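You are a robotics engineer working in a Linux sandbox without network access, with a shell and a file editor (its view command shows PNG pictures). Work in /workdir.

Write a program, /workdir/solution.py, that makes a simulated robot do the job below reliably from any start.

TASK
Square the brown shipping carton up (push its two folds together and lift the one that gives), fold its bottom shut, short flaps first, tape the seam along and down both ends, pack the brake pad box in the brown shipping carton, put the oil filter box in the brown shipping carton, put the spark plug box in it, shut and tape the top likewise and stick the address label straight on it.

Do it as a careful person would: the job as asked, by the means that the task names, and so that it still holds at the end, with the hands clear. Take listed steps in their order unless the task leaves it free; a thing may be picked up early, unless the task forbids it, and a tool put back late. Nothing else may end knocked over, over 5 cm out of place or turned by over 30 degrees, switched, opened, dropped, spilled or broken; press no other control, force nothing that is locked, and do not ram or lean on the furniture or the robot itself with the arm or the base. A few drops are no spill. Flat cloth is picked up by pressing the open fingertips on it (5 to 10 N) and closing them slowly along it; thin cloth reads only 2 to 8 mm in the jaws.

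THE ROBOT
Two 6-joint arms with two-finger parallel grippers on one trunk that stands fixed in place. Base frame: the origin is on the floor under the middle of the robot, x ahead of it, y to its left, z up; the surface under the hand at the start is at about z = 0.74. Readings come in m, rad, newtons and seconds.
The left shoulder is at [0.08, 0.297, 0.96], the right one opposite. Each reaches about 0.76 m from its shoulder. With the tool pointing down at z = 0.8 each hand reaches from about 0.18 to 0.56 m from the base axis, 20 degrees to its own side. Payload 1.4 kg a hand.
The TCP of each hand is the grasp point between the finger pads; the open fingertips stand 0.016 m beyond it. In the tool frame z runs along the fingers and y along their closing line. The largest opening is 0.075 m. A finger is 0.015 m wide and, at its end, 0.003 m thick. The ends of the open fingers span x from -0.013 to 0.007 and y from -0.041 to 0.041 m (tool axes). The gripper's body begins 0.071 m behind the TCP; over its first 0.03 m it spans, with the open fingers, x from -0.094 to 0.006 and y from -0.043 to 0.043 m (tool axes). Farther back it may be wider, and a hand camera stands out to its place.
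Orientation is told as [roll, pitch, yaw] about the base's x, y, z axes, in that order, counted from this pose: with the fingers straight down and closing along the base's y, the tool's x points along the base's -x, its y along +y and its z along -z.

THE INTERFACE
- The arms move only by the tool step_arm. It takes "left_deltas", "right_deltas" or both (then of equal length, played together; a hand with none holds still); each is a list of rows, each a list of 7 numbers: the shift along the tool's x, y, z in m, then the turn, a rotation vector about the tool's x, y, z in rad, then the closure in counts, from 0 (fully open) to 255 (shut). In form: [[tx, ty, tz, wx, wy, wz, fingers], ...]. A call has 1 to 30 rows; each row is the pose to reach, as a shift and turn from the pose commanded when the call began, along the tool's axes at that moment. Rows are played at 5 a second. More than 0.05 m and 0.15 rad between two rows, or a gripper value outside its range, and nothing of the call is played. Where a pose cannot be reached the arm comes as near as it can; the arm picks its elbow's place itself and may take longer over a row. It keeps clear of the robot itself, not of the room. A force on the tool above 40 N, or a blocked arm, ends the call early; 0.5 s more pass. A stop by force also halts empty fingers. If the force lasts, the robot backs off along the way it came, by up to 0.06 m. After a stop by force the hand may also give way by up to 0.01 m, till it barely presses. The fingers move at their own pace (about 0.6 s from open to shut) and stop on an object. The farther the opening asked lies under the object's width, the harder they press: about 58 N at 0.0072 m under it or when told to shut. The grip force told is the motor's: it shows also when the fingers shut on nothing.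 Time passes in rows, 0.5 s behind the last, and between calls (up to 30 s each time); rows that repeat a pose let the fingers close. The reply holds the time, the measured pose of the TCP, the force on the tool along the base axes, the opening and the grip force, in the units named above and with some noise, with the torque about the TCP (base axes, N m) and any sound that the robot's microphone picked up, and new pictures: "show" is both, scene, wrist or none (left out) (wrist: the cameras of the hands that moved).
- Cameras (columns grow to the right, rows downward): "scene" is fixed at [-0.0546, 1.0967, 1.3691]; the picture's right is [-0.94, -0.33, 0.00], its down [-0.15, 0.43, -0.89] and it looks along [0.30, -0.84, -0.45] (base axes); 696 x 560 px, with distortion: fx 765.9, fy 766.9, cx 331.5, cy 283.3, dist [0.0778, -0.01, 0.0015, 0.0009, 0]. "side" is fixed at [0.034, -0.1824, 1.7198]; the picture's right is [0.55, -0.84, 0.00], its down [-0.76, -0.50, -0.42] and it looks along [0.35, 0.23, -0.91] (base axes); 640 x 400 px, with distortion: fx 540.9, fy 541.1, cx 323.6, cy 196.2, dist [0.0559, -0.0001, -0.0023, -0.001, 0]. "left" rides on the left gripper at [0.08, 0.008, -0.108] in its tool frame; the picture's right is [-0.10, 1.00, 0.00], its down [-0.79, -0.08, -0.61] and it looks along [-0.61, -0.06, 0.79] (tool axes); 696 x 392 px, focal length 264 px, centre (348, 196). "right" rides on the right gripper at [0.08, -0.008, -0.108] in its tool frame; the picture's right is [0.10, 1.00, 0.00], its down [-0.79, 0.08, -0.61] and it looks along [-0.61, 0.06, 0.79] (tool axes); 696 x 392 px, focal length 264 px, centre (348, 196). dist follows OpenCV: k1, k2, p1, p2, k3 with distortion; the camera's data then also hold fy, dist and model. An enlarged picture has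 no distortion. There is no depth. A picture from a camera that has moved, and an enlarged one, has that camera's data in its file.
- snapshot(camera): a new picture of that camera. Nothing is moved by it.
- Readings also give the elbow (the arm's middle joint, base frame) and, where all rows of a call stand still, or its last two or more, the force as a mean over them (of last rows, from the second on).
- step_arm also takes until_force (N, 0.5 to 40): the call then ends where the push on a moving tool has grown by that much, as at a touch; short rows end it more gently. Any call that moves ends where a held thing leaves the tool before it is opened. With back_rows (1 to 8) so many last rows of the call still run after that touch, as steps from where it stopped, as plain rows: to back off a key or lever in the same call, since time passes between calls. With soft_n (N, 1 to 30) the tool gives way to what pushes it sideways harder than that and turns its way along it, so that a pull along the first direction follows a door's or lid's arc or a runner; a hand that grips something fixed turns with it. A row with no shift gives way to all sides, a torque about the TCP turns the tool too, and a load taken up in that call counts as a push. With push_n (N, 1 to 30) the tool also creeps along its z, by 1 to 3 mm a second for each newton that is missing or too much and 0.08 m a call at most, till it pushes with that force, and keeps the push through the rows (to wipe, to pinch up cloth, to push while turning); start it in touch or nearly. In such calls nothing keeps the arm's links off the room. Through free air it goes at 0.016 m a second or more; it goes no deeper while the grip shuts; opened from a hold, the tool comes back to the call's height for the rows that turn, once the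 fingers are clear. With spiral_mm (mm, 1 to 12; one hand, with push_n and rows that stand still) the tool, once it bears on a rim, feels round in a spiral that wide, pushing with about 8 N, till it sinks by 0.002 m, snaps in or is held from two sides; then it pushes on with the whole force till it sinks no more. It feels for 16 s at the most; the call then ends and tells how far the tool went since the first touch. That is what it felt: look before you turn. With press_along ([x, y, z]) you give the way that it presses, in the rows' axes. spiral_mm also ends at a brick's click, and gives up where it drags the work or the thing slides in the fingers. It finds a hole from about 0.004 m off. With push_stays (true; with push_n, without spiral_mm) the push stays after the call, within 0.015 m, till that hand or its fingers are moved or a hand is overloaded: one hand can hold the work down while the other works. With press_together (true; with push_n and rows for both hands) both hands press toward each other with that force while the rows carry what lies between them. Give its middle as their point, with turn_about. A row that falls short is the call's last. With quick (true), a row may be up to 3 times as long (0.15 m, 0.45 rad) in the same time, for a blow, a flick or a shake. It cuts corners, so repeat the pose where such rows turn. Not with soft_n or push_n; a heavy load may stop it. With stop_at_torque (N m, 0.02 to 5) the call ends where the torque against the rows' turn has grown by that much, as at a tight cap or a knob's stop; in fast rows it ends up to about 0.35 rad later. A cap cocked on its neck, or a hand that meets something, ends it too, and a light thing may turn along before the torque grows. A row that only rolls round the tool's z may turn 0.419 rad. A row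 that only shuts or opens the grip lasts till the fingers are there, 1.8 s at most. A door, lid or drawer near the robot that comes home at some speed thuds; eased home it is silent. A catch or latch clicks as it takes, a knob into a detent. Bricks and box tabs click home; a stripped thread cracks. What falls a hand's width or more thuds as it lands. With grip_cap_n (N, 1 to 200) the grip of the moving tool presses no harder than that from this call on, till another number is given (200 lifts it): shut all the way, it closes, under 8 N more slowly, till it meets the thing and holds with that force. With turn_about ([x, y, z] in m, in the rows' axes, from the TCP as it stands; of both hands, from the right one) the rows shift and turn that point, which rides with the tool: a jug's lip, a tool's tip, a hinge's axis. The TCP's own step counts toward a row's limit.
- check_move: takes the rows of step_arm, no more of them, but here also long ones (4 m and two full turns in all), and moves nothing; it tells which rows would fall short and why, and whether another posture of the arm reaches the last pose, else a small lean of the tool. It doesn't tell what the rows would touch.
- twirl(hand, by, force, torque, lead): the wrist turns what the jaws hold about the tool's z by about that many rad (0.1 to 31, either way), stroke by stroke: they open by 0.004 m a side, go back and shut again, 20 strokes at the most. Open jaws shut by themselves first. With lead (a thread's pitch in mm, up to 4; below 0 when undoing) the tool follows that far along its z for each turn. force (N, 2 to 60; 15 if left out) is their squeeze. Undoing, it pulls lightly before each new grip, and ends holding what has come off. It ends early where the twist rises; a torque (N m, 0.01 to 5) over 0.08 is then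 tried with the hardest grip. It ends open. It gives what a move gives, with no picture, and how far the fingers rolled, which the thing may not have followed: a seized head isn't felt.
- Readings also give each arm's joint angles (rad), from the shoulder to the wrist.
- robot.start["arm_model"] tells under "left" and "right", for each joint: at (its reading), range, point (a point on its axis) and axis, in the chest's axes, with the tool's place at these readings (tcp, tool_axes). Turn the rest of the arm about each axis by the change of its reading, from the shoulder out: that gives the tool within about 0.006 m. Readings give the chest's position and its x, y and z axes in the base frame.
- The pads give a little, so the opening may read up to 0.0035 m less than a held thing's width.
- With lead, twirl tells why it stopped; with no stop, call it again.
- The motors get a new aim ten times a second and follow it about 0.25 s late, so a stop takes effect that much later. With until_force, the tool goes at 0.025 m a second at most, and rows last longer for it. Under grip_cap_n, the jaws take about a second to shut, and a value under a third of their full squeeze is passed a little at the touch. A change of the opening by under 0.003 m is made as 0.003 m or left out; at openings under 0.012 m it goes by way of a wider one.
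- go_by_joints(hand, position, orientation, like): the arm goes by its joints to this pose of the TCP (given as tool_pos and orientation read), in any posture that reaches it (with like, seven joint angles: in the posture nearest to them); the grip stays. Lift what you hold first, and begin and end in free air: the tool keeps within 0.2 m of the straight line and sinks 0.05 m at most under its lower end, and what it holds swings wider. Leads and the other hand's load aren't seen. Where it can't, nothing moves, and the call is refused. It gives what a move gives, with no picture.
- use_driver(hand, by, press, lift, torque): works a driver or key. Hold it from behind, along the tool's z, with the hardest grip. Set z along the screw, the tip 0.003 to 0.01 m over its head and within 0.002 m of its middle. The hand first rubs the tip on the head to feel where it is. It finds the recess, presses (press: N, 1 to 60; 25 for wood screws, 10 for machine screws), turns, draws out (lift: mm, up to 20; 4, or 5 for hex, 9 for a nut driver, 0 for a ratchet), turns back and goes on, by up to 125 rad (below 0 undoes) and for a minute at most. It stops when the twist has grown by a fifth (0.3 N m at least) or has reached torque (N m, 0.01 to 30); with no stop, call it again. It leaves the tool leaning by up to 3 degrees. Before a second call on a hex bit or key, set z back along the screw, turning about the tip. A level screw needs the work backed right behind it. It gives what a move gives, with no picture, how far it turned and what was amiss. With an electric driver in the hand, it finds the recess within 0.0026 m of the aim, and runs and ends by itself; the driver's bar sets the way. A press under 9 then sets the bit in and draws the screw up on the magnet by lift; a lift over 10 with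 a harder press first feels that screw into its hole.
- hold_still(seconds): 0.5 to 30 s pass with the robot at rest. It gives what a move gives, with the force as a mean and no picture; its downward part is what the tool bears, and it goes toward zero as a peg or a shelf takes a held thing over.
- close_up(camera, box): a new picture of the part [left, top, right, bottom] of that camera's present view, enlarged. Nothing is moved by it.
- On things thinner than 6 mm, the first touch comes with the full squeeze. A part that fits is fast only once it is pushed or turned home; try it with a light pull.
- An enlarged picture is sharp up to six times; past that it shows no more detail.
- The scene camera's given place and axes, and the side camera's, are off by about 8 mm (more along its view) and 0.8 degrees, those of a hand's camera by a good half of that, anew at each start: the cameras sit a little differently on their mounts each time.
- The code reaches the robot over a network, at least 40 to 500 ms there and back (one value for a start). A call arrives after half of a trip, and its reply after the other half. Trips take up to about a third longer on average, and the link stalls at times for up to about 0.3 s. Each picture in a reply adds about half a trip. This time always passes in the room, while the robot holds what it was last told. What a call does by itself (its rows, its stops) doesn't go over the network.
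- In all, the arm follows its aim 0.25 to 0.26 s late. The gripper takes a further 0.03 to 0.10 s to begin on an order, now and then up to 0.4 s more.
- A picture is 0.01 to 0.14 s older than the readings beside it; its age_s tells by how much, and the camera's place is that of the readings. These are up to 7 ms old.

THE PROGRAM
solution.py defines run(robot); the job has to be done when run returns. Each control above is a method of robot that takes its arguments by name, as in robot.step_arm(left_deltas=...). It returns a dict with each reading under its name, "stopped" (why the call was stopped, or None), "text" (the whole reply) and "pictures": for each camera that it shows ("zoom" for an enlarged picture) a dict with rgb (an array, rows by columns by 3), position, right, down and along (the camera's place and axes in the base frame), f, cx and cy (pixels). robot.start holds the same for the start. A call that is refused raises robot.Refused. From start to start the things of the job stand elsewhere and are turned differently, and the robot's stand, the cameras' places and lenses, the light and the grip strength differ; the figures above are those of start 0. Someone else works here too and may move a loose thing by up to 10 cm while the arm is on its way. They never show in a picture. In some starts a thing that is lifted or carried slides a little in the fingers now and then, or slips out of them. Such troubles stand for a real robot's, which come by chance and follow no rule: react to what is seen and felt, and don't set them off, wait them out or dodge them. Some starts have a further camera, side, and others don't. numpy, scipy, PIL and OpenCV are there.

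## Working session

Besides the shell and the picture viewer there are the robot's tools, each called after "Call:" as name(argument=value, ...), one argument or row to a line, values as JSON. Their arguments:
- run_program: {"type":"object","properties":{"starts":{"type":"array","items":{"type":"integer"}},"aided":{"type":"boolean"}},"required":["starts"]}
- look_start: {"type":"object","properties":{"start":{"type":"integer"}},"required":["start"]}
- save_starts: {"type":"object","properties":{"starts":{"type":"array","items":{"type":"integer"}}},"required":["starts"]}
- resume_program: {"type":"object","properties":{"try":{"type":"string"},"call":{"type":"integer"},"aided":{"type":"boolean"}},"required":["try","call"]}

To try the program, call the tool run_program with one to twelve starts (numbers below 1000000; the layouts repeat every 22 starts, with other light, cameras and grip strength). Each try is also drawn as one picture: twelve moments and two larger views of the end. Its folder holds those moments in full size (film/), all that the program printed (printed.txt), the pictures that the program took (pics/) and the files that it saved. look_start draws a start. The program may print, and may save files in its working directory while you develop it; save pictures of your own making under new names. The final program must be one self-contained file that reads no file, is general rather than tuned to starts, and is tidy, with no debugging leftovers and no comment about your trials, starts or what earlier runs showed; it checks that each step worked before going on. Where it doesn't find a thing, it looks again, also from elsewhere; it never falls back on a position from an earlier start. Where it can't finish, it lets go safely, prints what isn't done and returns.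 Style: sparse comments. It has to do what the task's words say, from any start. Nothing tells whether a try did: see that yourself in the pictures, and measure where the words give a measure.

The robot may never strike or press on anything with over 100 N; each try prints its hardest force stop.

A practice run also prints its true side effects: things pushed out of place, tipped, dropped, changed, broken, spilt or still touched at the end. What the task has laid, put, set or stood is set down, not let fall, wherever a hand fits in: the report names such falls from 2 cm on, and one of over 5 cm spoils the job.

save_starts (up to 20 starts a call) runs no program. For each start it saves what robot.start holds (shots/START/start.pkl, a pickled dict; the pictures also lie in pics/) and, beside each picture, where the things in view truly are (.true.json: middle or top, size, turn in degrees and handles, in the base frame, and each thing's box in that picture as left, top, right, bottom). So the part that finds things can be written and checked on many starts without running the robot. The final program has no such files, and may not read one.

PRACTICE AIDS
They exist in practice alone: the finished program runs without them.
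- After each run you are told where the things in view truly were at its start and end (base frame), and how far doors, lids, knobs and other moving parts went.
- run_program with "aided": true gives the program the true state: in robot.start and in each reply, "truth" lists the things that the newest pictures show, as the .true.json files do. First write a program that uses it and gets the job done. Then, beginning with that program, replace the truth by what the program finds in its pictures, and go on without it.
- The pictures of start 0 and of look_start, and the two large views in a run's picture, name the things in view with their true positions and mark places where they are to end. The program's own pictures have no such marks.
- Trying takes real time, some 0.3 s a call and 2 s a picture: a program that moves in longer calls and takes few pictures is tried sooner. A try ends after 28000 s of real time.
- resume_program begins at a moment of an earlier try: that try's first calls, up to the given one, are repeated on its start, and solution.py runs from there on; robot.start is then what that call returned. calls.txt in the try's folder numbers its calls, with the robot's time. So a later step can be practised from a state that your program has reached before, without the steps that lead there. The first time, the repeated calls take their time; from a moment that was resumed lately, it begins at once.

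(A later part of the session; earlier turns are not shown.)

```bash
cd /workdir; cat src/a_geom.py src/b_arm.py src/c_motion.py
```

```text
import itertools
import math

import cv2
import numpy as np
from scipy import ndimage
from scipy.linalg import block_diag
from scipy.sparse.csgraph import dijkstra
from scipy.spatial.transform import Rotation

UP = np.array([0.0, 0.0, 1.0])
DOWN_POSE = np.diag([-1.0, 1.0, -1.0])
SIDES = ("left", "right")
rad = math.radians
deg = math.degrees


def vec(*a):
    return np.array(a, float)


def unit(v):
    v = np.asarray(v, float)
    return v / (np.linalg.norm(v) + 1e-12)


def rot(v):
    return Rotation.from_rotvec(np.asarray(v, float)).as_matrix()


def rotvec(R):
    return Rotation.from_matrix(R).as_rotvec()


def rx(a):
    c, s = math.cos(a), math.sin(a)
    return np.array([[1, 0, 0], [0, c, -s], [0, s, c]])


def ry(a):
    c, s = math.cos(a), math.sin(a)
    return np.array([[c, 0, s], [0, 1, 0], [-s, 0, c]])


def rz(a):
    c, s = math.cos(a), math.sin(a)
    return np.array([[c, -s, 0], [s, c, 0], [0, 0, 1]])


def wrap(a, period=2 * math.pi):
    return (a + period / 2) % period - period / 2


def pose(p=(0, 0, 0), R=None):
    T = np.eye(4)
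    T[:3, 3] = p
    if R is not None:
        T[:3, :3] = R
    return T


def inv(T):
    return pose(-T[:3, :3].T @ T[:3, 3], T[:3, :3].T)


def apply(T, p):
    return np.asarray(p, float) @ T[:3, :3].T + T[:3, 3]


def shifted(T, d):
    return pose(T[:3, 3] + d, T[:3, :3])


def turned(T, point, turn):
    R = rot(turn)
    return pose(point + R @ (T[:3, 3] - point), R @ T[:3, :3])


def blend(A, B, t):
    return pose(A[:3, 3] + t * (B[:3, 3] - A[:3, 3]), rot(t * rotvec(B[:3, :3] @ A[:3, :3].T)) @ A[:3, :3])


def gap(A, B):
    return np.linalg.norm(A[:3, 3] - B[:3, 3]), np.linalg.norm(rotvec(B[:3, :3] @ A[:3, :3].T))


def axes(z, x=None, y=None):
    z = unit(z)
    if y is None:
        y = np.cross(z, x)
    y = unit(y - z * np.dot(y, z))
    return np.column_stack([np.cross(y, z), y, z])


def down(yaw=0.0, pitch=0.0):
    """Fingers down, turned by yaw; a positive pitch lifts them away from the camera's side."""
    return rz(yaw) @ ry(-pitch) @ DOWN_POSE


def heading(angle):
    return vec(math.cos(angle), math.sin(angle), 0)


def azimuth(v):
    return math.atan2(v[1], v[0])


# ---------------------------------------------------------------- kinematics

BASE = {"left": vec(0.06, 0.3, 0.96), "right": vec(0.06, -0.3, 0.96)}
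SIGN = {"left": 1.0, "right": -1.0}
OTHER = {"left": "right", "right": "left"}
UPPER, FORE, FORE_BEND = 0.264, math.hypot(0.245, 0.06), math.atan2(0.06, 0.245)
WRIST, HAND, OFFSET = 0.074, 0.1663, 0.044
LOW = vec(-2.583, -1.536, 0.035, -1.536, 0.035, -2.059)
HIGH = vec(3.019, 2.059, 3.054, 1.536, 3.107, 2.059)
SLOWNESS = vec(2.0, 1.8, 1.8, 1.4, 1.4, 1.3)
TIP = vec(-0.002, 0, 0.016)


def links(side, q):
    """Shoulder, elbow, wrist and hand joints, the hand joint's axis and the tool's pose, for rows of joint angles."""
    q = np.atleast_2d(q)
    s = SIGN[side]
    yaw, fore = -s * q[:, 0], q[:, 1] + q[:, 2] - FORE_BEND
    pitch = q[:, 1] + q[:, 2] + q[:, 3] - math.pi

    def leaning(a):
        return np.stack([np.sin(a) * np.cos(yaw), np.sin(a) * np.sin(yaw), np.cos(a)], -1)

    shoulder = BASE[side] + 0.02 * leaning(0 * yaw + math.pi / 2)
    elbow = shoulder + UPPER * leaning(q[:, 1])
    wrist = elbow + FORE * leaning(fore)
    cross = wrist - WRIST * leaning(pitch)
    R = Rotation.from_euler("ZYX", np.stack([yaw, pitch, s * (q[:, 4] - math.pi / 2)], -1))
    R = (R * Rotation.from_euler("z", s * q[:, 5:6])).as_matrix()
    T = np.tile(np.eye(4), (len(q), 1, 1))
    T[:, :3, :3] = R @ DOWN_POSE
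    T[:, :3, 3] = cross + R @ vec(-OFFSET, 0, -HAND)
    return shoulder, elbow, wrist, cross, leaning(pitch + math.pi / 2), T


def tool(side, q):
    return links(side, q)[-1][0]


def solve(side, T):
    """Joint angles for a tool pose, and how far (rad) they stay inside the arm's limits."""
    s = SIGN[side]
    R = T[:3, :3]
    c = T[:3, 3] - OFFSET * R[:, 0] - HAND * R[:, 2] - BASE[side]
    yaw = math.atan2(c[1], c[0])
    M = rz(-yaw) @ R @ DOWN_POSE
    pitch = math.atan2(M[0, 2], M[2, 2])
    roll = -math.asin(max(-1.0, min(1.0, M[1, 2])))
    spin = math.atan2(M[1, 0], M[1, 1])
    r = math.hypot(c[0], c[1]) - 0.02 + WRIST * math.sin(pitch)
    h = c[2] + WRIST * math.cos(pitch)
    d = math.hypot(r, h)
    cosine = (d * d - UPPER ** 2 - FORE ** 2) / (2 * UPPER * FORE)
    bend = math.acos(max(-1.0, min(1.0, cosine)))
    lean = math.atan2(r, h) - math.atan2(FORE * math.sin(bend), UPPER + FORE * math.cos(bend))
    elbow = bend + FORE_BEND
    q = vec(-s * yaw, lean, elbow, wrap(pitch - lean - elbow + math.pi), math.pi / 2 + s * roll, s * spin)
    return q, min((q - LOW).min(), (HIGH - q).min(), (UPPER + FORE - d) * 12)


def jacobian(side, q):
    """How the TCP shifts and turns with each joint."""
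    T = links(side, q + 1e-5 * np.eye(7, 6, -1))[-1]
    D = T[1:, :3, :3] @ T[0, :3, :3].T
    return np.vstack([(T[1:, :3, 3] - T[0, :3, 3]).T, D[:, 2, 1], D[:, 0, 2], D[:, 1, 0]]) / 1e-5


def tip_at(point, R, at=TIP):
    return pose(point - R @ at, R)


# ---------------------------------------------------------------- shapes and free paths

TABLE = 0.74
FINGER = np.array([(-0.006, 0.003, 0.013, 0.003), (0.003, 0.003, 0.013, 0.003),
                   (-0.008, 0.004, 0.003, 0.004), (0.002, 0.004, 0.003, 0.004),
                   (-0.009, 0.006, -0.01, 0.006), (0, 0.006, -0.01, 0.006),
                   (-0.012, 0.009, -0.024, 0.009), (-0.003, 0.009, -0.024, 0.009),
                   (-0.018, 0.013, -0.04, 0.013), (-0.007, 0.013, -0.04, 0.013),
                   (-0.035, 0.016, -0.056, 0.016), (-0.01, 0.016, -0.056, 0.016)]
                  + [(x, y, -0.068, 0.011) for x in (-0.083, -0.06, -0.035, -0.005) for y in (0.011, 0.028)])
PALM = np.array([(x, y, -0.084, 0.014) for x in np.linspace(-0.08, -0.008, 4) for y in np.linspace(-0.032, 0.032, 4)]
                + [(-OFFSET, 0, z, 0.032) for z in (-0.115, -0.145, -0.175)]
                + [(-0.083, 0, -0.11, 0.015), (0.087, 0, -0.117, 0.025)]
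                + [(x, 0, -0.126, 0.009) for x in (0.005, 0.025, 0.045, 0.065)])
FIXED = {"table": (pose((0.8, 0, TABLE - 0.5)), vec(0.7, 1.2, 0.5)),
         "platform": (pose((-0.05, 0, 0.845)), vec(0.215, 0.44, 0.035)),
         "post": (pose((-0.02, 0, 1.3)), vec(0.05, 0.05, 0.45)),
         "left base": (pose((0.06, 0.3, 0.93)), vec(0.055, 0.05, 0.07)),
         "right base": (pose((0.06, -0.3, 0.93)), vec(0.055, 0.05, 0.07))}


def hand_balls(width):
    finger = FINGER + (0, width / 2, 0, 0)
    return np.vstack([finger, finger * (1, -1, 1, 1), PALM])


def arm_balls(side, q, carried, whole=False):
    """Centres and radii of balls that cover the arm and the balls that ride with the tool."""
    shoulder, elbow, wrist, cross, axis, T = links(side, q)
    P = [cross + 0.06 * axis, (cross + wrist) / 2 + 0.035 * axis, wrist]
    P += [elbow + t * (wrist - elbow) for t in (0, 0.2, 0.4, 0.6, 0.8)]
    radii = [0.038, 0.035, 0.038, 0.048, 0.043, 0.038, 0.035, 0.035]
    if whole:
        P += [shoulder + t * (elbow - shoulder) for t in (0.2, 0.4, 0.6, 0.8)]
        radii += [0.04] * 4
    hand = carried[:, :3] @ T[:, :3, :3].transpose(0, 2, 1) + T[:, None, :3, 3]
    return np.concatenate([hand, np.stack(P, 1)], 1), np.r_[carried[:, 3], radii]


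def box_distance(points, box):
    T, half = box
    out = np.abs(T[:3, :3].T @ (points - T[:3, 3]).reshape(-1, 3).T) - half[:, None]
    return (np.sqrt((np.maximum(out, 0) ** 2).sum(0)) + np.minimum(out.max(0), 0)).reshape(points.shape[:-1])


def ball_distance(points, radii, others, other_radii):
    square = (points ** 2).sum(-1)[..., None] + (others ** 2).sum(-1)[..., None, :] - 2 * points @ others.swapaxes(-1, -2)
    return (np.sqrt(np.abs(square)) - radii[:, None] - other_radii).min((-1, -2))


def duration(q0, q1):
    return float(np.linalg.norm((q1 - q0) * SLOWNESS))


def between(q0, q1):
    return q0 + np.linspace(0, 1, 2 + int(duration(q0, q1) / 0.09))[:, None] * (q1 - q0)


def free_path(side, q0, q1, room):
    """Joint waypoints round the obstacles; room gives the distance to each of them for rows of joint angles."""
    ends = room(np.array([q0, q1]))
    rng = np.random.default_rng(0)

    def clearance(a, b):
        Q = between(a, b)
        distances = room(Q)
        excused = np.minimum(*(end - 0.004 + 0.025 * np.abs(Q - q).sum(1)[:, None] ** 2 for end, q in zip(ends, (q0, q1))))
        return np.where(distances > excused, 1, distances).min()

    def roomy(poses, margin):
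        Q = np.array([q for q, slack in (solve(side, T) for T in poses) if slack > 0.06]).reshape(-1, 6)
        return list(Q[room(Q).min(1) > margin]) if len(Q) else []

    ways = [unit(way) for way in itertools.product((0, -1, 1), (0, -1, 1), (1, 0)) if any(way)]
    for margin in (0.035, 0.027, 0.018, 0.01):
        if clearance(q0, q1) > margin:
            return [q0, q1]
        nodes, edges = [q0, q1], {(0, 1): False}
        for k, T in enumerate((tool(side, q0), tool(side, q1))):
            near = roomy([shifted(T, reach * way) for reach in (0.05, 0.1, 0.16) for way in ways], margin + 0.005)
            for q in itertools.islice((q for q in near[::-1] if clearance(nodes[k], q) > margin), 8):
                edges[k, len(nodes)] = True
                nodes.append(q)
        for _ in range(3):
            cost = np.linalg.norm((np.array(nodes)[:, None] - nodes) * SLOWNESS, axis=2) + 0.3
            for k in np.flatnonzero(ends.min(1) < margin):
                cost[k] = cost[:, k] = [cost[k, j] * edges.get((k, j), False) for j in range(len(nodes))]
            for edge, free in edges.items():
                cost[edge] = cost[edge[::-1]] = cost[edge] * free
            for _ in range(70):
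                before = dijkstra(cost, indices=1, return_predecessors=True)[1]
                if before[0] < 0:
                    break
                path = [0]
                while path[-1] != 1:
                    path.append(before[path[-1]])
                for edge in map(tuple, map(sorted, itertools.pairwise(path))):
                    if edge not in edges:
                        edges[edge] = clearance(nodes[edge[0]], nodes[edge[1]]) > margin
                    if not edges[edge]:
                        cost[edge] = cost[edge[::-1]] = 0
                        break
                else:
                    return [nodes[i] for i in path]
            middles = links(side, q0 + rng.uniform(0, 1, (50, 1)) * (q1 - q0))[-1]
            nodes += roomy([pose(T[:3, 3] + rng.normal((0, 0.04 * SIGN[side], 0.1), 0.07), rot(rng.normal(0, 0.15, 3)) @ T[:3, :3])
                            for T in middles], margin + 0.02)[:10]
    return None


# ---------------------------------------------------------------- moving the soft arms

GAIN = vec(80, 80, 80, 10, 10, 10)
BAND = np.radians([0.2, 1.15, 0.9, 0.7, 0.6, 0.55])
LEVER = vec(0.4, 0.4, 0.35, 0.25, 0.18, 0.1)
OPEN, SHUT = 0.075, 0.0


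class Failed(Exception):
    pass


class Arm:
    """One arm's readings and aim; commands lead the aim by the joints' friction and by their give under load."""

    def __init__(self, side):
        self.side = side
        self.lead, self.trim = np.zeros(6), np.zeros(6)
        self.push, self.push_at = np.zeros(3), TIP
        self.weight, self.weight_at = 0.0, TIP
        self.carried = np.zeros((0, 4))
        self.opening = OPEN

    def read(self, reply):
        side = self.side
        R = Rotation.from_euler("xyz", reply[side + "_orientation"]).as_matrix() @ DOWN_POSE
        self.pose = pose(reply[side + "_tool_pos"], R)
        self.q = np.delete(reply[side + "_joint angles"], 2)
        self.force = vec(*reply[side + "_wrist_force"])
        self.width = reply[side + "_grip_width"]

    def rest_at(self, T):
        self.command, self.aim, self.aim_q = T, T, solve(self.side, T)[0]
        self.lead, self.trim, self.push = np.zeros(6), np.zeros(6), np.zeros(3)

    def command_for(self, T, push):
        q = solve(self.side, T)[0]
        self.lead = np.clip(self.lead + (q - self.aim_q) / 0.004, -1, 1)
        self.aim, self.aim_q = T, q
        R, lift = T[:3, :3], self.weight * UP
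        wrench = np.r_[push + lift, np.cross(R @ self.push_at, push) + np.cross(R @ self.weight_at, lift)]
        q = q + self.lead * BAND + self.trim + jacobian(self.side, q).T @ wrench / GAIN
        return tool(self.side, np.clip(q, np.maximum(LOW, (-9, -9, 0.35, -9, -9, -9)) + 0.02, HIGH - 0.02))

    def miss(self, along=None):
        if along is not None:
            return abs((self.tip - apply(self.aim, TIP)) @ along)
        distance, angle = gap(self.aim, self.pose)
        return max(distance, angle / 8)

    def correct(self, tolerance):
        error, offset = self.aim_q - self.q, self.lead * BAND + self.trim
        way = np.sign(error)
        driven = (offset + error) * way > 0.3 * BAND
        wanted = np.where(driven, offset + error + 0.05 * way * BAND, 0.7 * way * BAND)
        offset = np.where(np.abs(error) * LEVER > tolerance, wanted, offset)
        self.lead = np.clip(offset / BAND, -1, 1)
        self.trim = np.clip(offset - self.lead * BAND, -0.06, 0.06)

    def balls(self, width=None):
        return np.vstack([hand_balls(max(self.width, self.opening) if width is None else width), self.carried])

    @property
    def tip(self):
        return apply(self.pose, TIP)


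class Body:
    def __init__(self, robot):
        self.robot = robot
        self.arm = {side: Arm(side) for side in SIDES}
        self.left, self.right = self.arm["left"], self.arm["right"]
        self.boxes, self.stopped = dict(FIXED), None
        for arm in self.arm.values():
            arm.read(robot.start)
            arm.rest_at(arm.pose)

    def call(self, name, **args):
        reply = getattr(self.robot, name)(**args)
        if "left_tool_pos" in reply:
            for arm in self.arm.values():
                arm.read(reply)
        return reply

    def home(self, side):
        """Makes the arm's commanded pose known by sending it, by its joints, to where it is."""
        arm = self.arm[side]
        T = arm.pose
        angles = Rotation.from_matrix(T[:3, :3] @ DOWN_POSE).as_euler("xyz")
        self.call("go_by_joints", hand=side, position=T[:3, 3].tolist(), orientation=angles.tolist(),
                  like=np.insert(arm.q, 2, 0).tolist())
        arm.rest_at(T)

    def room(self, side, ignore=(), width=None, other=None, alone=False):
        """A function that gives the arm's distance to each obstacle for rows of joint angles."""
        boxes = [box for name, box in self.boxes.items() if not name.startswith(tuple(ignore))]
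        mate = self.arm[OTHER[side]]
        others, other_radii = arm_balls(mate.side, mate.aim_q if other is None else other, mate.balls(), whole=True)
        carried = self.arm[side].balls(width)

        def distances(Q):
            points, radii = arm_balls(side, Q, carried)
            out = [(box_distance(points, box) - radii).min(1) for box in boxes]
            return np.stack(out if alone else out + [ball_distance(points, radii, others, other_radii)], 1)
        return distances

    def merit(self, side, poses, ignore=(), width=None, alone=True):
        """How well poses suit the arm: 1 with ample room and reach, below 0 where they are impossible."""
        solved = [solve(side, T) for T in poses]
        slack = min(s for _, s in solved) / 0.35
        if slack < 0:
            return slack - 1
        return min(1.0, slack, self.room(side, ignore, width, alone=alone)(np.array([q for q, _ in solved])).min() / 0.025)

    def best(self, side, options, poses_of, also=lambda option: 1, **room):
        """The earliest of the options whose poses suit the arm about best."""
        merits = [min(self.merit(side, poses_of(option), **room), also(option)) - 0.002 * k for k, option in enumerate(options)]
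        k = int(np.argmax(merits))
        return options[k], merits[k]

    def play(self, rows, hold, pushes=None, **args):
        """Plays aims row by row; returns False if the robot stopped early."""
        commands = {}
        for side, aims in rows.items():
            arm = self.arm[side]
            start, arm.push = arm.push, (pushes or {}).get(side, arm.push)
            commands[side] = [arm.command] + [arm.command_for(T, start + (arm.push - start) * (k + 1) / len(aims))
                                              for k, T in enumerate(aims)]
        fine = {side: [] for side in rows}
        for k in range(len(next(iter(rows.values())))):
            gaps = np.array([gap(c[k], c[k + 1]) for c in commands.values()])
            n = max(1, math.ceil((gaps / (0.049, 0.147)).max()))
            for side, c in commands.items():
                fine[side] += [blend(c[k], c[k + 1], (i + 1) / n) for i in range(n)]
        fine = {side: c + c[-1:] * hold for side, c in fine.items()}
        for first in range(0, len(next(iter(fine.values()))), 30):
            for side, c in fine.items():
                arm = self.arm[side]
                steps = [inv(arm.command) @ T for T in c[first:first + 30]]
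                closure = round(255 * (1 - arm.opening / OPEN))
                args[side + "_deltas"] = [[*D[:3, 3].tolist(), *rotvec(D[:3, :3]).tolist(), closure] for D in steps]
                arm.command = c[first:first + 30][-1]
            self.stopped = self.call("step_arm", **args)["stopped"]
            if self.stopped:
                for side in rows:
                    self.arm[side].rest_at(self.arm[side].pose)
                return False
        return True

    def move(self, left=None, right=None, speed=0.12, spin=0.6, hold=0, grip=None, push=None, rows=1, **args):
        """Straight moves through poses, for one hand or for both in step."""
        paths = {side: p if isinstance(p, list) else [p] for side, p in zip(SIDES, (left, right)) if p is not None}
        for side in [*(grip or {}), *(push or {})]:
            paths.setdefault(side, [self.arm[side].aim])
            self.arm[side].opening = (grip or {}).get(side, self.arm[side].opening)
        aims = {side: [self.arm[side].aim] for side in paths}
        for k in range(max(len(p) for p in paths.values())):
            legs = {side: (aims[side][-1], p[min(k, len(p) - 1)]) for side, p in paths.items()}
            n = max(rows, math.ceil(5 * (np.array([gap(*leg) for leg in legs.values()]) / (speed, spin)).max() - 1e-6))
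            for side, leg in legs.items():
                aims[side] += [blend(*leg, (i + 1) / n) for i in range(n)]
        return self.play({side: a[1:] for side, a in aims.items()}, hold, push, **args)

    def touch(self, side, way, force=7):
        """Moves by at most the way until the hand meets something; tells whether it did."""
        return not self.move(**{side: shifted(self.arm[side].aim, way)}, speed=0.025, hold=1, until_force=force)

    def grip(self, side, opening, force=200):
        self.move(grip={side: opening}, hold=4, grip_cap_n=force)
        return self.arm[side].width

    def settle(self, *sides, tolerance=0.003, along=None, tries=3):
        """Works off what the joints' friction has left between the aim and the hand."""
        for _ in range(tries):
            off = [self.arm[side] for side in sides if self.arm[side].miss(along) > tolerance]
            if not off:
                return
            for arm in off:
                arm.correct(tolerance / 3)
            self.move(**{arm.side: arm.aim for arm in off}, hold=1)

    def go(self, left=None, right=None, grip=None, ignore=(), pace=1.0, settle=True):
        """Takes one hand or both through free air to their poses."""
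        goals = {side: solve(side, T)[0] for side, T in zip(SIDES, (left, right)) if T is not None}
        for side, opening in (grip or {}).items():
            self.arm[side].opening = opening
        for _ in range(3):
            if all(self.follow(part, pace) for part in self.plan(goals, ignore)):
                if settle:
                    self.settle(*goals)
                return
        raise Failed("an arm is blocked")

    def plan(self, goals, ignore):
        for order in itertools.permutations(goals):
            paths, other = {}, None
            for side in order:
                paths[side] = free_path(side, self.arm[side].aim_q, goals[side], self.room(side, ignore, other=other))
                other = goals[side]
            if all(paths.values()):
                if len(paths) == 2:
                    balls = [arm_balls(s, self.sample(paths[s], 30), self.arm[s].balls(), whole=True) for s in SIDES]
                    apart = ball_distance(*balls[0], *balls[1])
                    if apart.min() > min(0.04, apart[0], apart[-1]) - 0.003:
                        return [paths]
                return [{side: paths[side]} for side in order]
        raise Failed("no free path for the arms")

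    @staticmethod
    def sample(path, count):
        time = np.cumsum([0] + [duration(a, b) + 1e-6 for a, b in zip(path, path[1:])])
        at = np.linspace(0, time[-1], count + 1)
        return np.stack([np.interp(at, time, column) for column in np.array(path).T], 1)

    def follow(self, paths, pace):
        steps = [sum(np.array(gap(A, B)) for A, B in itertools.pairwise(links(side, self.sample(path, 10))[-1]))
                 for side, path in paths.items()]
        count = math.ceil((np.array(steps) / (0.044, 0.13)).max() / pace + 0.01)
        for side in paths:
            self.arm[side].trim = np.zeros(6)
        return self.play({side: list(links(side, self.sample(path, count))[-1][1:]) for side, path in paths.items()},
                         1, {side: np.zeros(3) for side in paths})
```

```bash
cd /workdir; cat src/d_things.py src/e_vision.py src/f_models.py
```

```text
# ---------------------------------------------------------------- the things

BOARD = 0.0037
LENGTH, WIDTH, FLAP = 0.21, 0.15, 0.0765
HINGE = {"front": 0.0506, "back": 0.0506, "left": 0.0467, "right": 0.0467}
END = {"top": 1.0, "bottom": -1.0}
GOODS = {"brake pad box": vec(0.1, 0.052, 0.028), "oil filter box": vec(0.05, 0.05, 0.042),
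         "spark plug box": vec(0.088, 0.025, 0.025)}
FEEDER = vec(0.118, 0.12, 0.075)
LABEL = vec(0.114, 0.076, 0.0)

# The gun's frame: origin under the handle's middle, x toward the roller, z up while it lies on its plate.
ROLLER, ROLLER_RADIUS = vec(0.229, -0.037, 0.029), 0.012
ROLL, ROLL_RADIUS = vec(0.125, 0.024, 0.029), 0.054
GUN_WEIGHT = 4.0
GUN_BALLS = np.array([(x, 0, 0.029, 0.018) for x in np.linspace(-0.05, 0.05, 5)]
                     + [(*(ROLL + 0.038 * heading(a))[:2], z, 0.017) for a in np.arange(8) * math.pi / 4 for z in (0.016, 0.042)]
                     + [(x, y, z, 0.013) for x, y in ((0.229, -0.037), (0.208, -0.02), (0.185, -0.02)) for z in (0.013, 0.029, 0.045)]
                     + [(0.058, y, 0.006, 0.012) for y in (0.0, 0.02, 0.04)])


class Carton:
    """Frame: origin in the middle of the walls, x toward the top, y toward the left wall, z toward the back wall."""

    def __init__(self, T, angle, flaps=None):
        self.T, self.angle = T, angle
        self.flaps = dict(flaps or {(wall, end): 0.0 for wall in HINGE for end in END})

    def corners(self):
        across, rise = vec(0, LENGTH / 2, 0), WIDTH / 2 * vec(0, -math.cos(self.angle), math.sin(self.angle))
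        return [across - rise, -across - rise, rise - across, rise + across]

    def panels(self):
        """Boxes of the walls and flaps; their x runs toward the top or the flap's edge, their z points outward."""
        out, corners = {}, self.corners()
        for k, wall in enumerate(("front", "right", "back", "left")):
            a, b = corners[k], corners[(k + 1) % 4]
            normal = np.cross(vec(1, 0, 0), unit(b - a))
            middle, half = (a + b + BOARD * normal) / 2, np.linalg.norm(b - a) / 2
            out[wall] = (self.T @ pose(middle, axes(normal, x=vec(1, 0, 0))), vec(HINGE[wall], half, BOARD / 2))
            for end, sign in END.items():
                fold, straight = self.flaps[wall, end], vec(sign, 0, 0)
                along = straight * math.cos(fold) - normal * math.sin(fold)
                R = axes(normal * math.cos(fold) + straight * math.sin(fold), x=along)
                T = pose(middle + HINGE[wall] * straight + FLAP / 2 * along, R)
                out[f"{wall} {end}"] = (self.T @ T, vec(FLAP / 2, half - 0.003, BOARD / 2))
        return out


def gun_boxes(G):
    return {"gun handle": (G @ pose((0, 0, 0.025)), vec(0.065, 0.012, 0.023)),
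            "gun roll": (G @ pose(ROLL), vec(0.052, 0.052, 0.03)),
            "gun roller": (G @ pose((0.21, -0.02, 0.029)), vec(0.032, 0.03, 0.03))}


def feeder_boxes(F):
    return {"feeder": (F @ pose((0, 0, FEEDER[2] / 2)), FEEDER / 2),
            "feeder label": (F @ pose((-0.03, 0, FEEDER[2])), vec(0.057, 0.04, 0.002))}


def leaflet_boxes(F):
    return {"leaflet": (F @ pose(R=ry(rad(27))) @ pose((0.03, 0, 0.15)), vec(0.03, 0.21, 0.15))}


# ---------------------------------------------------------------- fitting models to pictures

# Log ratios of red and blue to green, counted from the table's: middle, and the way along which shade spreads them.
HUES = {"table": ((0, 0), (0.01, -0.04)), "card": ((0.165, -0.15), (0.03, -0.06)), "tape": ((0.33, -0.56), (0.04, -0.13)),
        "red": ((0.8, 0.08), (0.3, -0.05)), "blue": ((-0.27, 0.66), (0.09, -0.17)), "yellow": ((0.13, -0.9), (0.03, -0.3)),
        "grey": ((-0.055, 0.175), (0.035, -0.07))}
TONES = {"white": ("grey", 1), "dark": ("grey", -1)}
COLOURS = [*HUES, *TONES]


class Prism:
    def __init__(self, outline, low, high, colour):
        a = np.asarray(outline, float)
        b = np.roll(a, -1, 0)
        out = np.array([unit((d[1], -d[0])) for d in b - a])
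        self.normals = np.vstack([np.c_[out, np.zeros(len(a))], UP, -UP])
        self.offsets = np.r_[(out * a).sum(1), high, -low]
        at = lambda p, z: np.c_[p, np.full(len(p), z)]
        self.edges = np.concatenate([np.stack(e, 1) for e in ((at(a, low), at(b, low)), (at(a, high), at(b, high)), (at(a, low), at(a, high)))])
        self.colour = COLOURS.index(colour)


def block(half, colour, middle=(0, 0, 0)):
    outline = np.array([(1, 1), (-1, 1), (-1, -1), (1, -1)]) * half[:2] + middle[:2]
    return Prism(outline, middle[2] - half[2], middle[2] + half[2], colour)


def drum(middle, radius, half, colour, sides=24):
    return Prism([middle[:2] + radius * heading(a)[:2] for a in np.arange(sides) * 2 * math.pi / sides], middle[2] - half, middle[2] + half, colour)


def cast(origin, rays, parts):
    """Depth, part and face normal that each ray meets first."""
    depth, index, normal = np.full(len(rays), 9.0), np.full(len(rays), -1), np.zeros((len(rays), 3))
    for k, (T, prism) in enumerate(parts):
        normals = prism.normals @ T[:3, :3].T
        slope = rays @ normals.T
        t = (prism.offsets - normals @ (origin - T[:3, 3])) / (slope + 1e-12)
        entries = np.where(slope < 0, t, -9)
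        enter = entries.max(1)
        hit = (enter > 0) & (enter < np.where(slope < 0, 9, t).min(1)) & (enter < depth)
        depth[hit], index[hit], normal[hit] = enter[hit], k, normals[entries[hit].argmax(1)]
    return depth, index, normal


def nudge(p):
    return pose(p[:3], rot(p[3:6]))


class Unknown:
    """Numbers to be estimated, with what is believed of them beforehand."""

    def __init__(self, value, spread):
        self.value = np.array(value, float)
        self.expect(spread)

    def expect(self, spread):
        self.mean, self.trust = self.value.copy(), np.diag(1 / (np.ones(len(self.value)) * spread) ** 2)


class Thing(Unknown):
    def __init__(self, value, spread, prisms, frames):
        super().__init__(value, spread)
        self.prisms, self.frames = prisms, frames

    def parts(self):
        return list(zip(self.frames(self.value), self.prisms))


class View:
    """A picture without distortion; where gives the camera's pose from the unknowns, balls hide what is behind the robot."""

    def __init__(self, picture, unknowns, where, balls, tint=None):
        self.focal, self.centre = vec(picture["f"], picture.get("fy", picture["f"])), vec(picture["cx"], picture["cy"]) - 0.5
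        rgb, self.margin = np.asarray(picture["rgb"], np.float32), 3
        if picture.get("dist") is not None:
            K = np.vstack([np.c_[np.diag(self.focal), self.centre], UP])
            maps = cv2.initUndistortRectifyMap(K, np.array(picture["dist"], float), None, K, rgb.shape[1::-1], cv2.CV_32FC1)
            rgb = cv2.remap(rgb, *maps, cv2.INTER_CUBIC, borderMode=cv2.BORDER_REPLICATE).clip(0, 255)
            self.margin = 12
        self.rgb, self.size = rgb, vec(*rgb.shape[1::-1])
        self.unknowns, self.where, self.balls = unknowns, where, balls
        log = np.log(cv2.GaussianBlur(rgb, (0, 0), 0.8) + 6)
        self.image = np.dstack([cv2.GaussianBlur(log[..., ::2] - log[..., 1:2], (0, 0), 0.7), log.mean(2)])
        self.tint = self.table_tint() if tint is None else tint
        self.image -= np.float32([*self.tint, np.percentile(self.image[..., 2], 75)])

    def table_tint(self):
        pixels = self.project(np.stack([*np.mgrid[0.3:0.7:0.01, -0.6:0.5:0.01], np.full((40, 110), TABLE)], -1))[0]
        values = self.sample(pixels)[self.inside(pixels)]
        red, blue, light = values.T
        pale = values[(light > 4.2) & (blue < -0.12) & (blue + 1.7 * red < -0.03) & (np.abs(red - 0.08) < 0.09), :2]
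        tint = np.median(pale, 0) if len(pale) > 30 else vec(0.075, -0.22)
        for _ in range(4):
            near = pale[np.linalg.norm(pale - tint, axis=1) < 0.05]
            tint = np.median(near, 0) if len(near) else tint
        return tint

    @property
    def T(self):
        return self.where(*(u.value for u in self.unknowns))

    def project(self, points, T=None):
        local = apply(inv(self.T if T is None else T), points)
        return local[..., :2] / np.maximum(local[..., 2:], 1e-3) * self.focal + self.centre, local[..., 2]

    def rays(self, pixels):
        return np.insert((pixels - self.centre) / self.focal, 2, 1, -1) @ self.T[:3, :3].T

    def inside(self, pixels):
        return ((pixels > self.margin) & (pixels < self.size - 1 - self.margin)).all(-1)

    def hidden(self, rays, depth):
        centres, radii = self.balls[0] - self.T[:3, 3], self.balls[1]
        length = np.linalg.norm(rays, axis=1)
        ahead = rays @ centres.T / length[:, None]
        near = (centres ** 2).sum(1) - ahead ** 2 < radii ** 2
        return (near & (ahead > radii) & (ahead - radii < (depth * length)[:, None])).any(1)

    def sample(self, pixels):
        return cv2.remap(self.image, np.float32(pixels), None, cv2.INTER_LINEAR, borderMode=cv2.BORDER_REPLICATE)

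    @staticmethod
    def likeness(values):
        """How much each pixel looks like each of the colours."""
        blur = 0.035 + 0.03 * np.clip(-values[..., 2] - 0.5, 0, 2)
        odds = []
        for middle, spread in HUES.values():
            off, way, long = values[..., :2] - np.float32(middle), np.float32(unit(spread)), np.linalg.norm(spread)
            wide = blur + 0.25 * long
            square = (off @ way) ** 2 / (long ** 2 + blur ** 2) + (off @ np.float32([way[1], -way[0]])) ** 2 / wide ** 2
            odds.append((1 + square / 6) ** -4)
        odds = np.stack(odds, -1)
        odds /= odds.sum(-1, keepdims=True) + 1e-3
        light = np.clip(2 * values[..., 2:] + 2.2, 0, 1)
        odds[..., :1] *= np.clip(2 * values[..., 2:] + 3.2, 0.2, 1)
        return np.concatenate([odds, odds[..., -1:] * light, odds[..., -1:] * (1 - light)], -1)

    def outline(self, parts, step):
        """Points on the parts' visible edges: part, place, picture normal, and the colours inside and outside."""
        T, rows = self.T, []
        for k, (P, prism) in enumerate(parts):
            ends = apply(P, prism.edges)
            reach = np.maximum(np.linalg.norm(ends.mean(1) - T[:3, 3], axis=1), 0.1)
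            counts = np.ceil(np.linalg.norm(ends[:, 1] - ends[:, 0], axis=1) * self.focal[0] / reach / step - 0.3).astype(int)
            edge = np.repeat(np.arange(len(ends)), counts)
            t = (np.arange(len(edge)) - np.repeat(np.cumsum(counts) - counts, counts) + 0.5) / counts[edge]
            way = ends[edge, 1] - ends[edge, 0]
            rows.append(np.c_[np.full(len(edge), k), ends[edge, 0] + t[:, None] * way, way])
        rows = np.vstack(rows)
        pixels, depth = self.project(rows[:, 1:4])
        keep = self.inside(pixels) & (depth > 0.03)
        keep[keep] = ~self.hidden(self.rays(pixels[keep]), depth[keep])
        part, points, pixels, depth = rows[keep, 0].astype(int), rows[keep, 1:4], pixels[keep], depth[keep]
        normal = (self.project(points + 1e-3 * rows[keep, 4:])[0] - pixels)[:, ::-1] * (1, -1)
        normal /= np.linalg.norm(normal, axis=1, keepdims=True) + 1e-12
        probes = self.rays(pixels + vec(-3, -0.1, 0.1, 3)[:, None, None] * normal)
        far, index, face = (a.reshape(4, len(part), *a.shape[1:]) for a in cast(T[:3, 3], probes.reshape(-1, 3), parts))
        own = (index == part) & (np.abs(far - depth) < 0.004)
        colour = np.r_[[prism.colour for _, prism in parts], -1][index]
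        same_face = lambda a, b: ((face[a] * face[b]).sum(1) > 0.85) & (np.abs(far[a] - far[b]) < 0.02)
        rim = (colour[1] != colour[2]) & (colour[0] == colour[1]) & (colour[2] == colour[3])
        crease = (colour == colour[0]).all(0) & ~same_face(1, 2) & same_face(0, 1) & same_face(2, 3)
        keep, flip = (own[1] | own[2]) & (rim | crease), ~own[1]
        normal[flip] *= -1
        return [a[keep] for a in (part, points, normal, np.where(flip, colour[2], colour[1]), np.where(flip, colour[1], colour[2]))]

    def match(self, parts, reach, step=7):
        """Where the picture shows the parts' edges: part, model point, picture normal, found pixel and confidence."""
        part, points, normal, inner, outer = self.outline(parts, step)
        if not len(part):
            return part, points, normal, normal, np.zeros(0)
        t = np.arange(-reach - 4, reach + 5)
        pixels = self.project(points)[0]
        lines = pixels[:, None] + t[:, None] * normal[:, None]
        values = sum(self.sample(lines + side * normal[:, None, ::-1] * (1, -1)) for side in (-1.5, 0, 1.5)) / 3
        odds = ndimage.uniform_filter1d(self.likeness(values), 3, axis=1)
        row, crease = np.arange(len(part)), (inner == outer)[:, None]
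        within, beyond = odds[row, :, inner], odds[row, :, outer]
        beyond = np.where(crease, beyond, (1 - within) * np.where(outer[:, None] < 0, 1, 0.25 + 0.75 * beyond))
        slope = np.linalg.norm((values[:, 2:] - values[:, :-2]) * (2, 2, 1), axis=2)
        middle, before, after = slope[:, 3:-3], slope[:, 2:-4], slope[:, 4:-2]
        score = within[:, 1:-7] * beyond[:, 7:-1] * middle ** 2 / (middle ** 2 + 0.012) * (middle >= np.maximum(before, after))
        score *= self.inside(lines[:, 4:-4])
        k = (score * np.exp(-(t[4:-4] / reach) ** 2)).argmax(1)
        shift = t[4:-4][k] + 0.5 * (after - before)[row, k] / np.maximum((2 * middle - before - after)[row, k], 1e-3)
        confidence = score[row, k] * np.where(crease[:, 0], 0.4 * (reach < 9), 1)
        return part, points, normal, pixels + np.clip(shift, -reach, reach)[:, None] * normal, np.where(confidence > 0.1, confidence, 0)


def twists(frames, value):
    """How frames shift and turn, about the base's origin, with each of the numbers that give them."""
    base = np.linalg.inv(np.array(frames(value)))
    D = np.array([np.array(frames(value + 1e-5 * e)) @ base for e in np.eye(len(value))]) / 1e-5
    return np.stack([D[..., 0, 3], D[..., 1, 3], D[..., 2, 3], D[..., 2, 1], D[..., 0, 2], D[..., 1, 0]], -1).transpose(1, 2, 0)


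def fit(views, things, free, reaches):
    """Adjusts the free unknowns until the things' edges lie on the pictures'; returns how much of each thing was confirmed."""
    starts = np.cumsum([0] + [len(u.value) for u in free])
    columns = {id(u): slice(a, b) for u, a, b in zip(free, starts, starts[1:])}
    owner = np.concatenate([[k] * len(thing.prisms) for k, thing in enumerate(things)])
    for reach in reaches:
        parts = [part for thing in things for part in thing.parts()]
        found = [view.match(parts, math.ceil(reach)) for view in views]
        undo = np.linalg.inv([T for T, _ in parts])
        for scale in (reach / 2, reach / 3, reach / 4):
            moved = np.array([T for thing in things for T in thing.frames(thing.value)]) @ undo
            motion = np.zeros((len(parts), 6, starts[-1]))
            for k, thing in enumerate(things):
                if id(thing) in columns:
                    motion[owner == k, :, columns[id(thing)]] = twists(thing.frames, thing.value)
            normal_matrix = block_diag(*(u.trust for u in free))
            pull = normal_matrix @ np.concatenate([u.mean - u.value for u in free])
            seen = np.zeros((len(things), len(views), 2))
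            for v, (view, (part, points, normal, pixels, confidence)) in enumerate(zip(views, found)):
                T, points = view.T, (moved[part, :3, :3] @ points[..., None])[..., 0] + moved[part, :3, 3]
                at, depth = view.project(points)
                miss = ((pixels - at) * normal).sum(1)
                slope = np.c_[normal * view.focal, -(normal * (at - view.centre)).sum(1)] / depth[:, None] @ T[:3, :3].T
                lever = np.c_[slope, np.cross(points, slope)]
                J = np.einsum("ni,nij->nj", lever, motion[part])
                values = [u.value for u in view.unknowns]
                for k, u in enumerate(view.unknowns):
                    if id(u) in columns:
                        J[:, columns[id(u)]] -= lever @ twists(lambda p: [view.where(*values[:k], p, *values[k + 1:])], u.value)[0]
                weight = confidence / (1 + (miss / max(scale, 0.8)) ** 2) ** 2 / max(scale, 1.5) ** 2
                normal_matrix += J.T @ (J * weight[:, None])
                pull += J.T @ (miss * weight)
                np.add.at(seen[:, v], owner[part], np.c_[(confidence > 0) & (np.abs(miss) < 2), np.ones(len(part))])
            step = np.linalg.solve(normal_matrix, pull)
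            for u in free:
                u.value = u.value + step[columns[id(u)]]
    covariance = np.linalg.inv(normal_matrix)
    for u in free:
        u.covariance = covariance[columns[id(u)], columns[id(u)]]
    for thing, counts in zip(things, seen):
        thing.seen = counts


# ---------------------------------------------------------------- models of the things

def on_table(p):
    return pose((p[0], p[1], TABLE), rz(p[2]))


def rigid(p, spread, prisms, offsets=None):
    offsets = offsets or [np.eye(4)] * len(prisms)
    return Thing(p, spread, prisms, lambda p: [on_table(p) @ T for T in offsets])


def table_model(p):
    """Origin in the middle of the front edge, x away from the robot."""
    return rigid(p, (0.1, 0.2, 0.2), [block(vec(0.3, 0.6, 0.0125), "table", (0.3, 0, -0.0125))])


def leaflet_model(p):
    """Origin in the middle of the board's foot, x away from the robot."""
    return rigid(p, (0.05, 0.05, 0.2), [block(vec(0.001, 0.21, 0.148), "white", (0, 0, 0.148))], [pose(R=ry(rad(27)))])


def goods_model(name, p):
    colour = dict(zip(GOODS, ("red", "blue", "yellow")))[name]
    return rigid(p, (0.03, 0.03, 0.5), [block(GOODS[name] / 2, colour, (0, 0, GOODS[name][2] / 2))])


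def feeder_model(p):
    return rigid(p, (0.03, 0.03, 0.3), [block(FEEDER / 2 - (0.001, 0.001, 0.0005), "dark", (0, 0, FEEDER[2] / 2)),
                                        block(LABEL / 2 + (0, 0, 0.0002), "white", (-0.026, 0, FEEDER[2]))])


def gun_prisms():
    return [block(vec(0.0625, 0.011, 0.017), "red", (0, 0, 0.029)), drum(ROLL, ROLL_RADIUS, 0.024, "tape"),
            drum(ROLL, 0.037, 0.0245, "red"), drum(ROLLER, ROLLER_RADIUS, 0.026, "dark", 12)]


def gun_model(p):
    return rigid(p, (0.03, 0.03, 0.3), gun_prisms())
```

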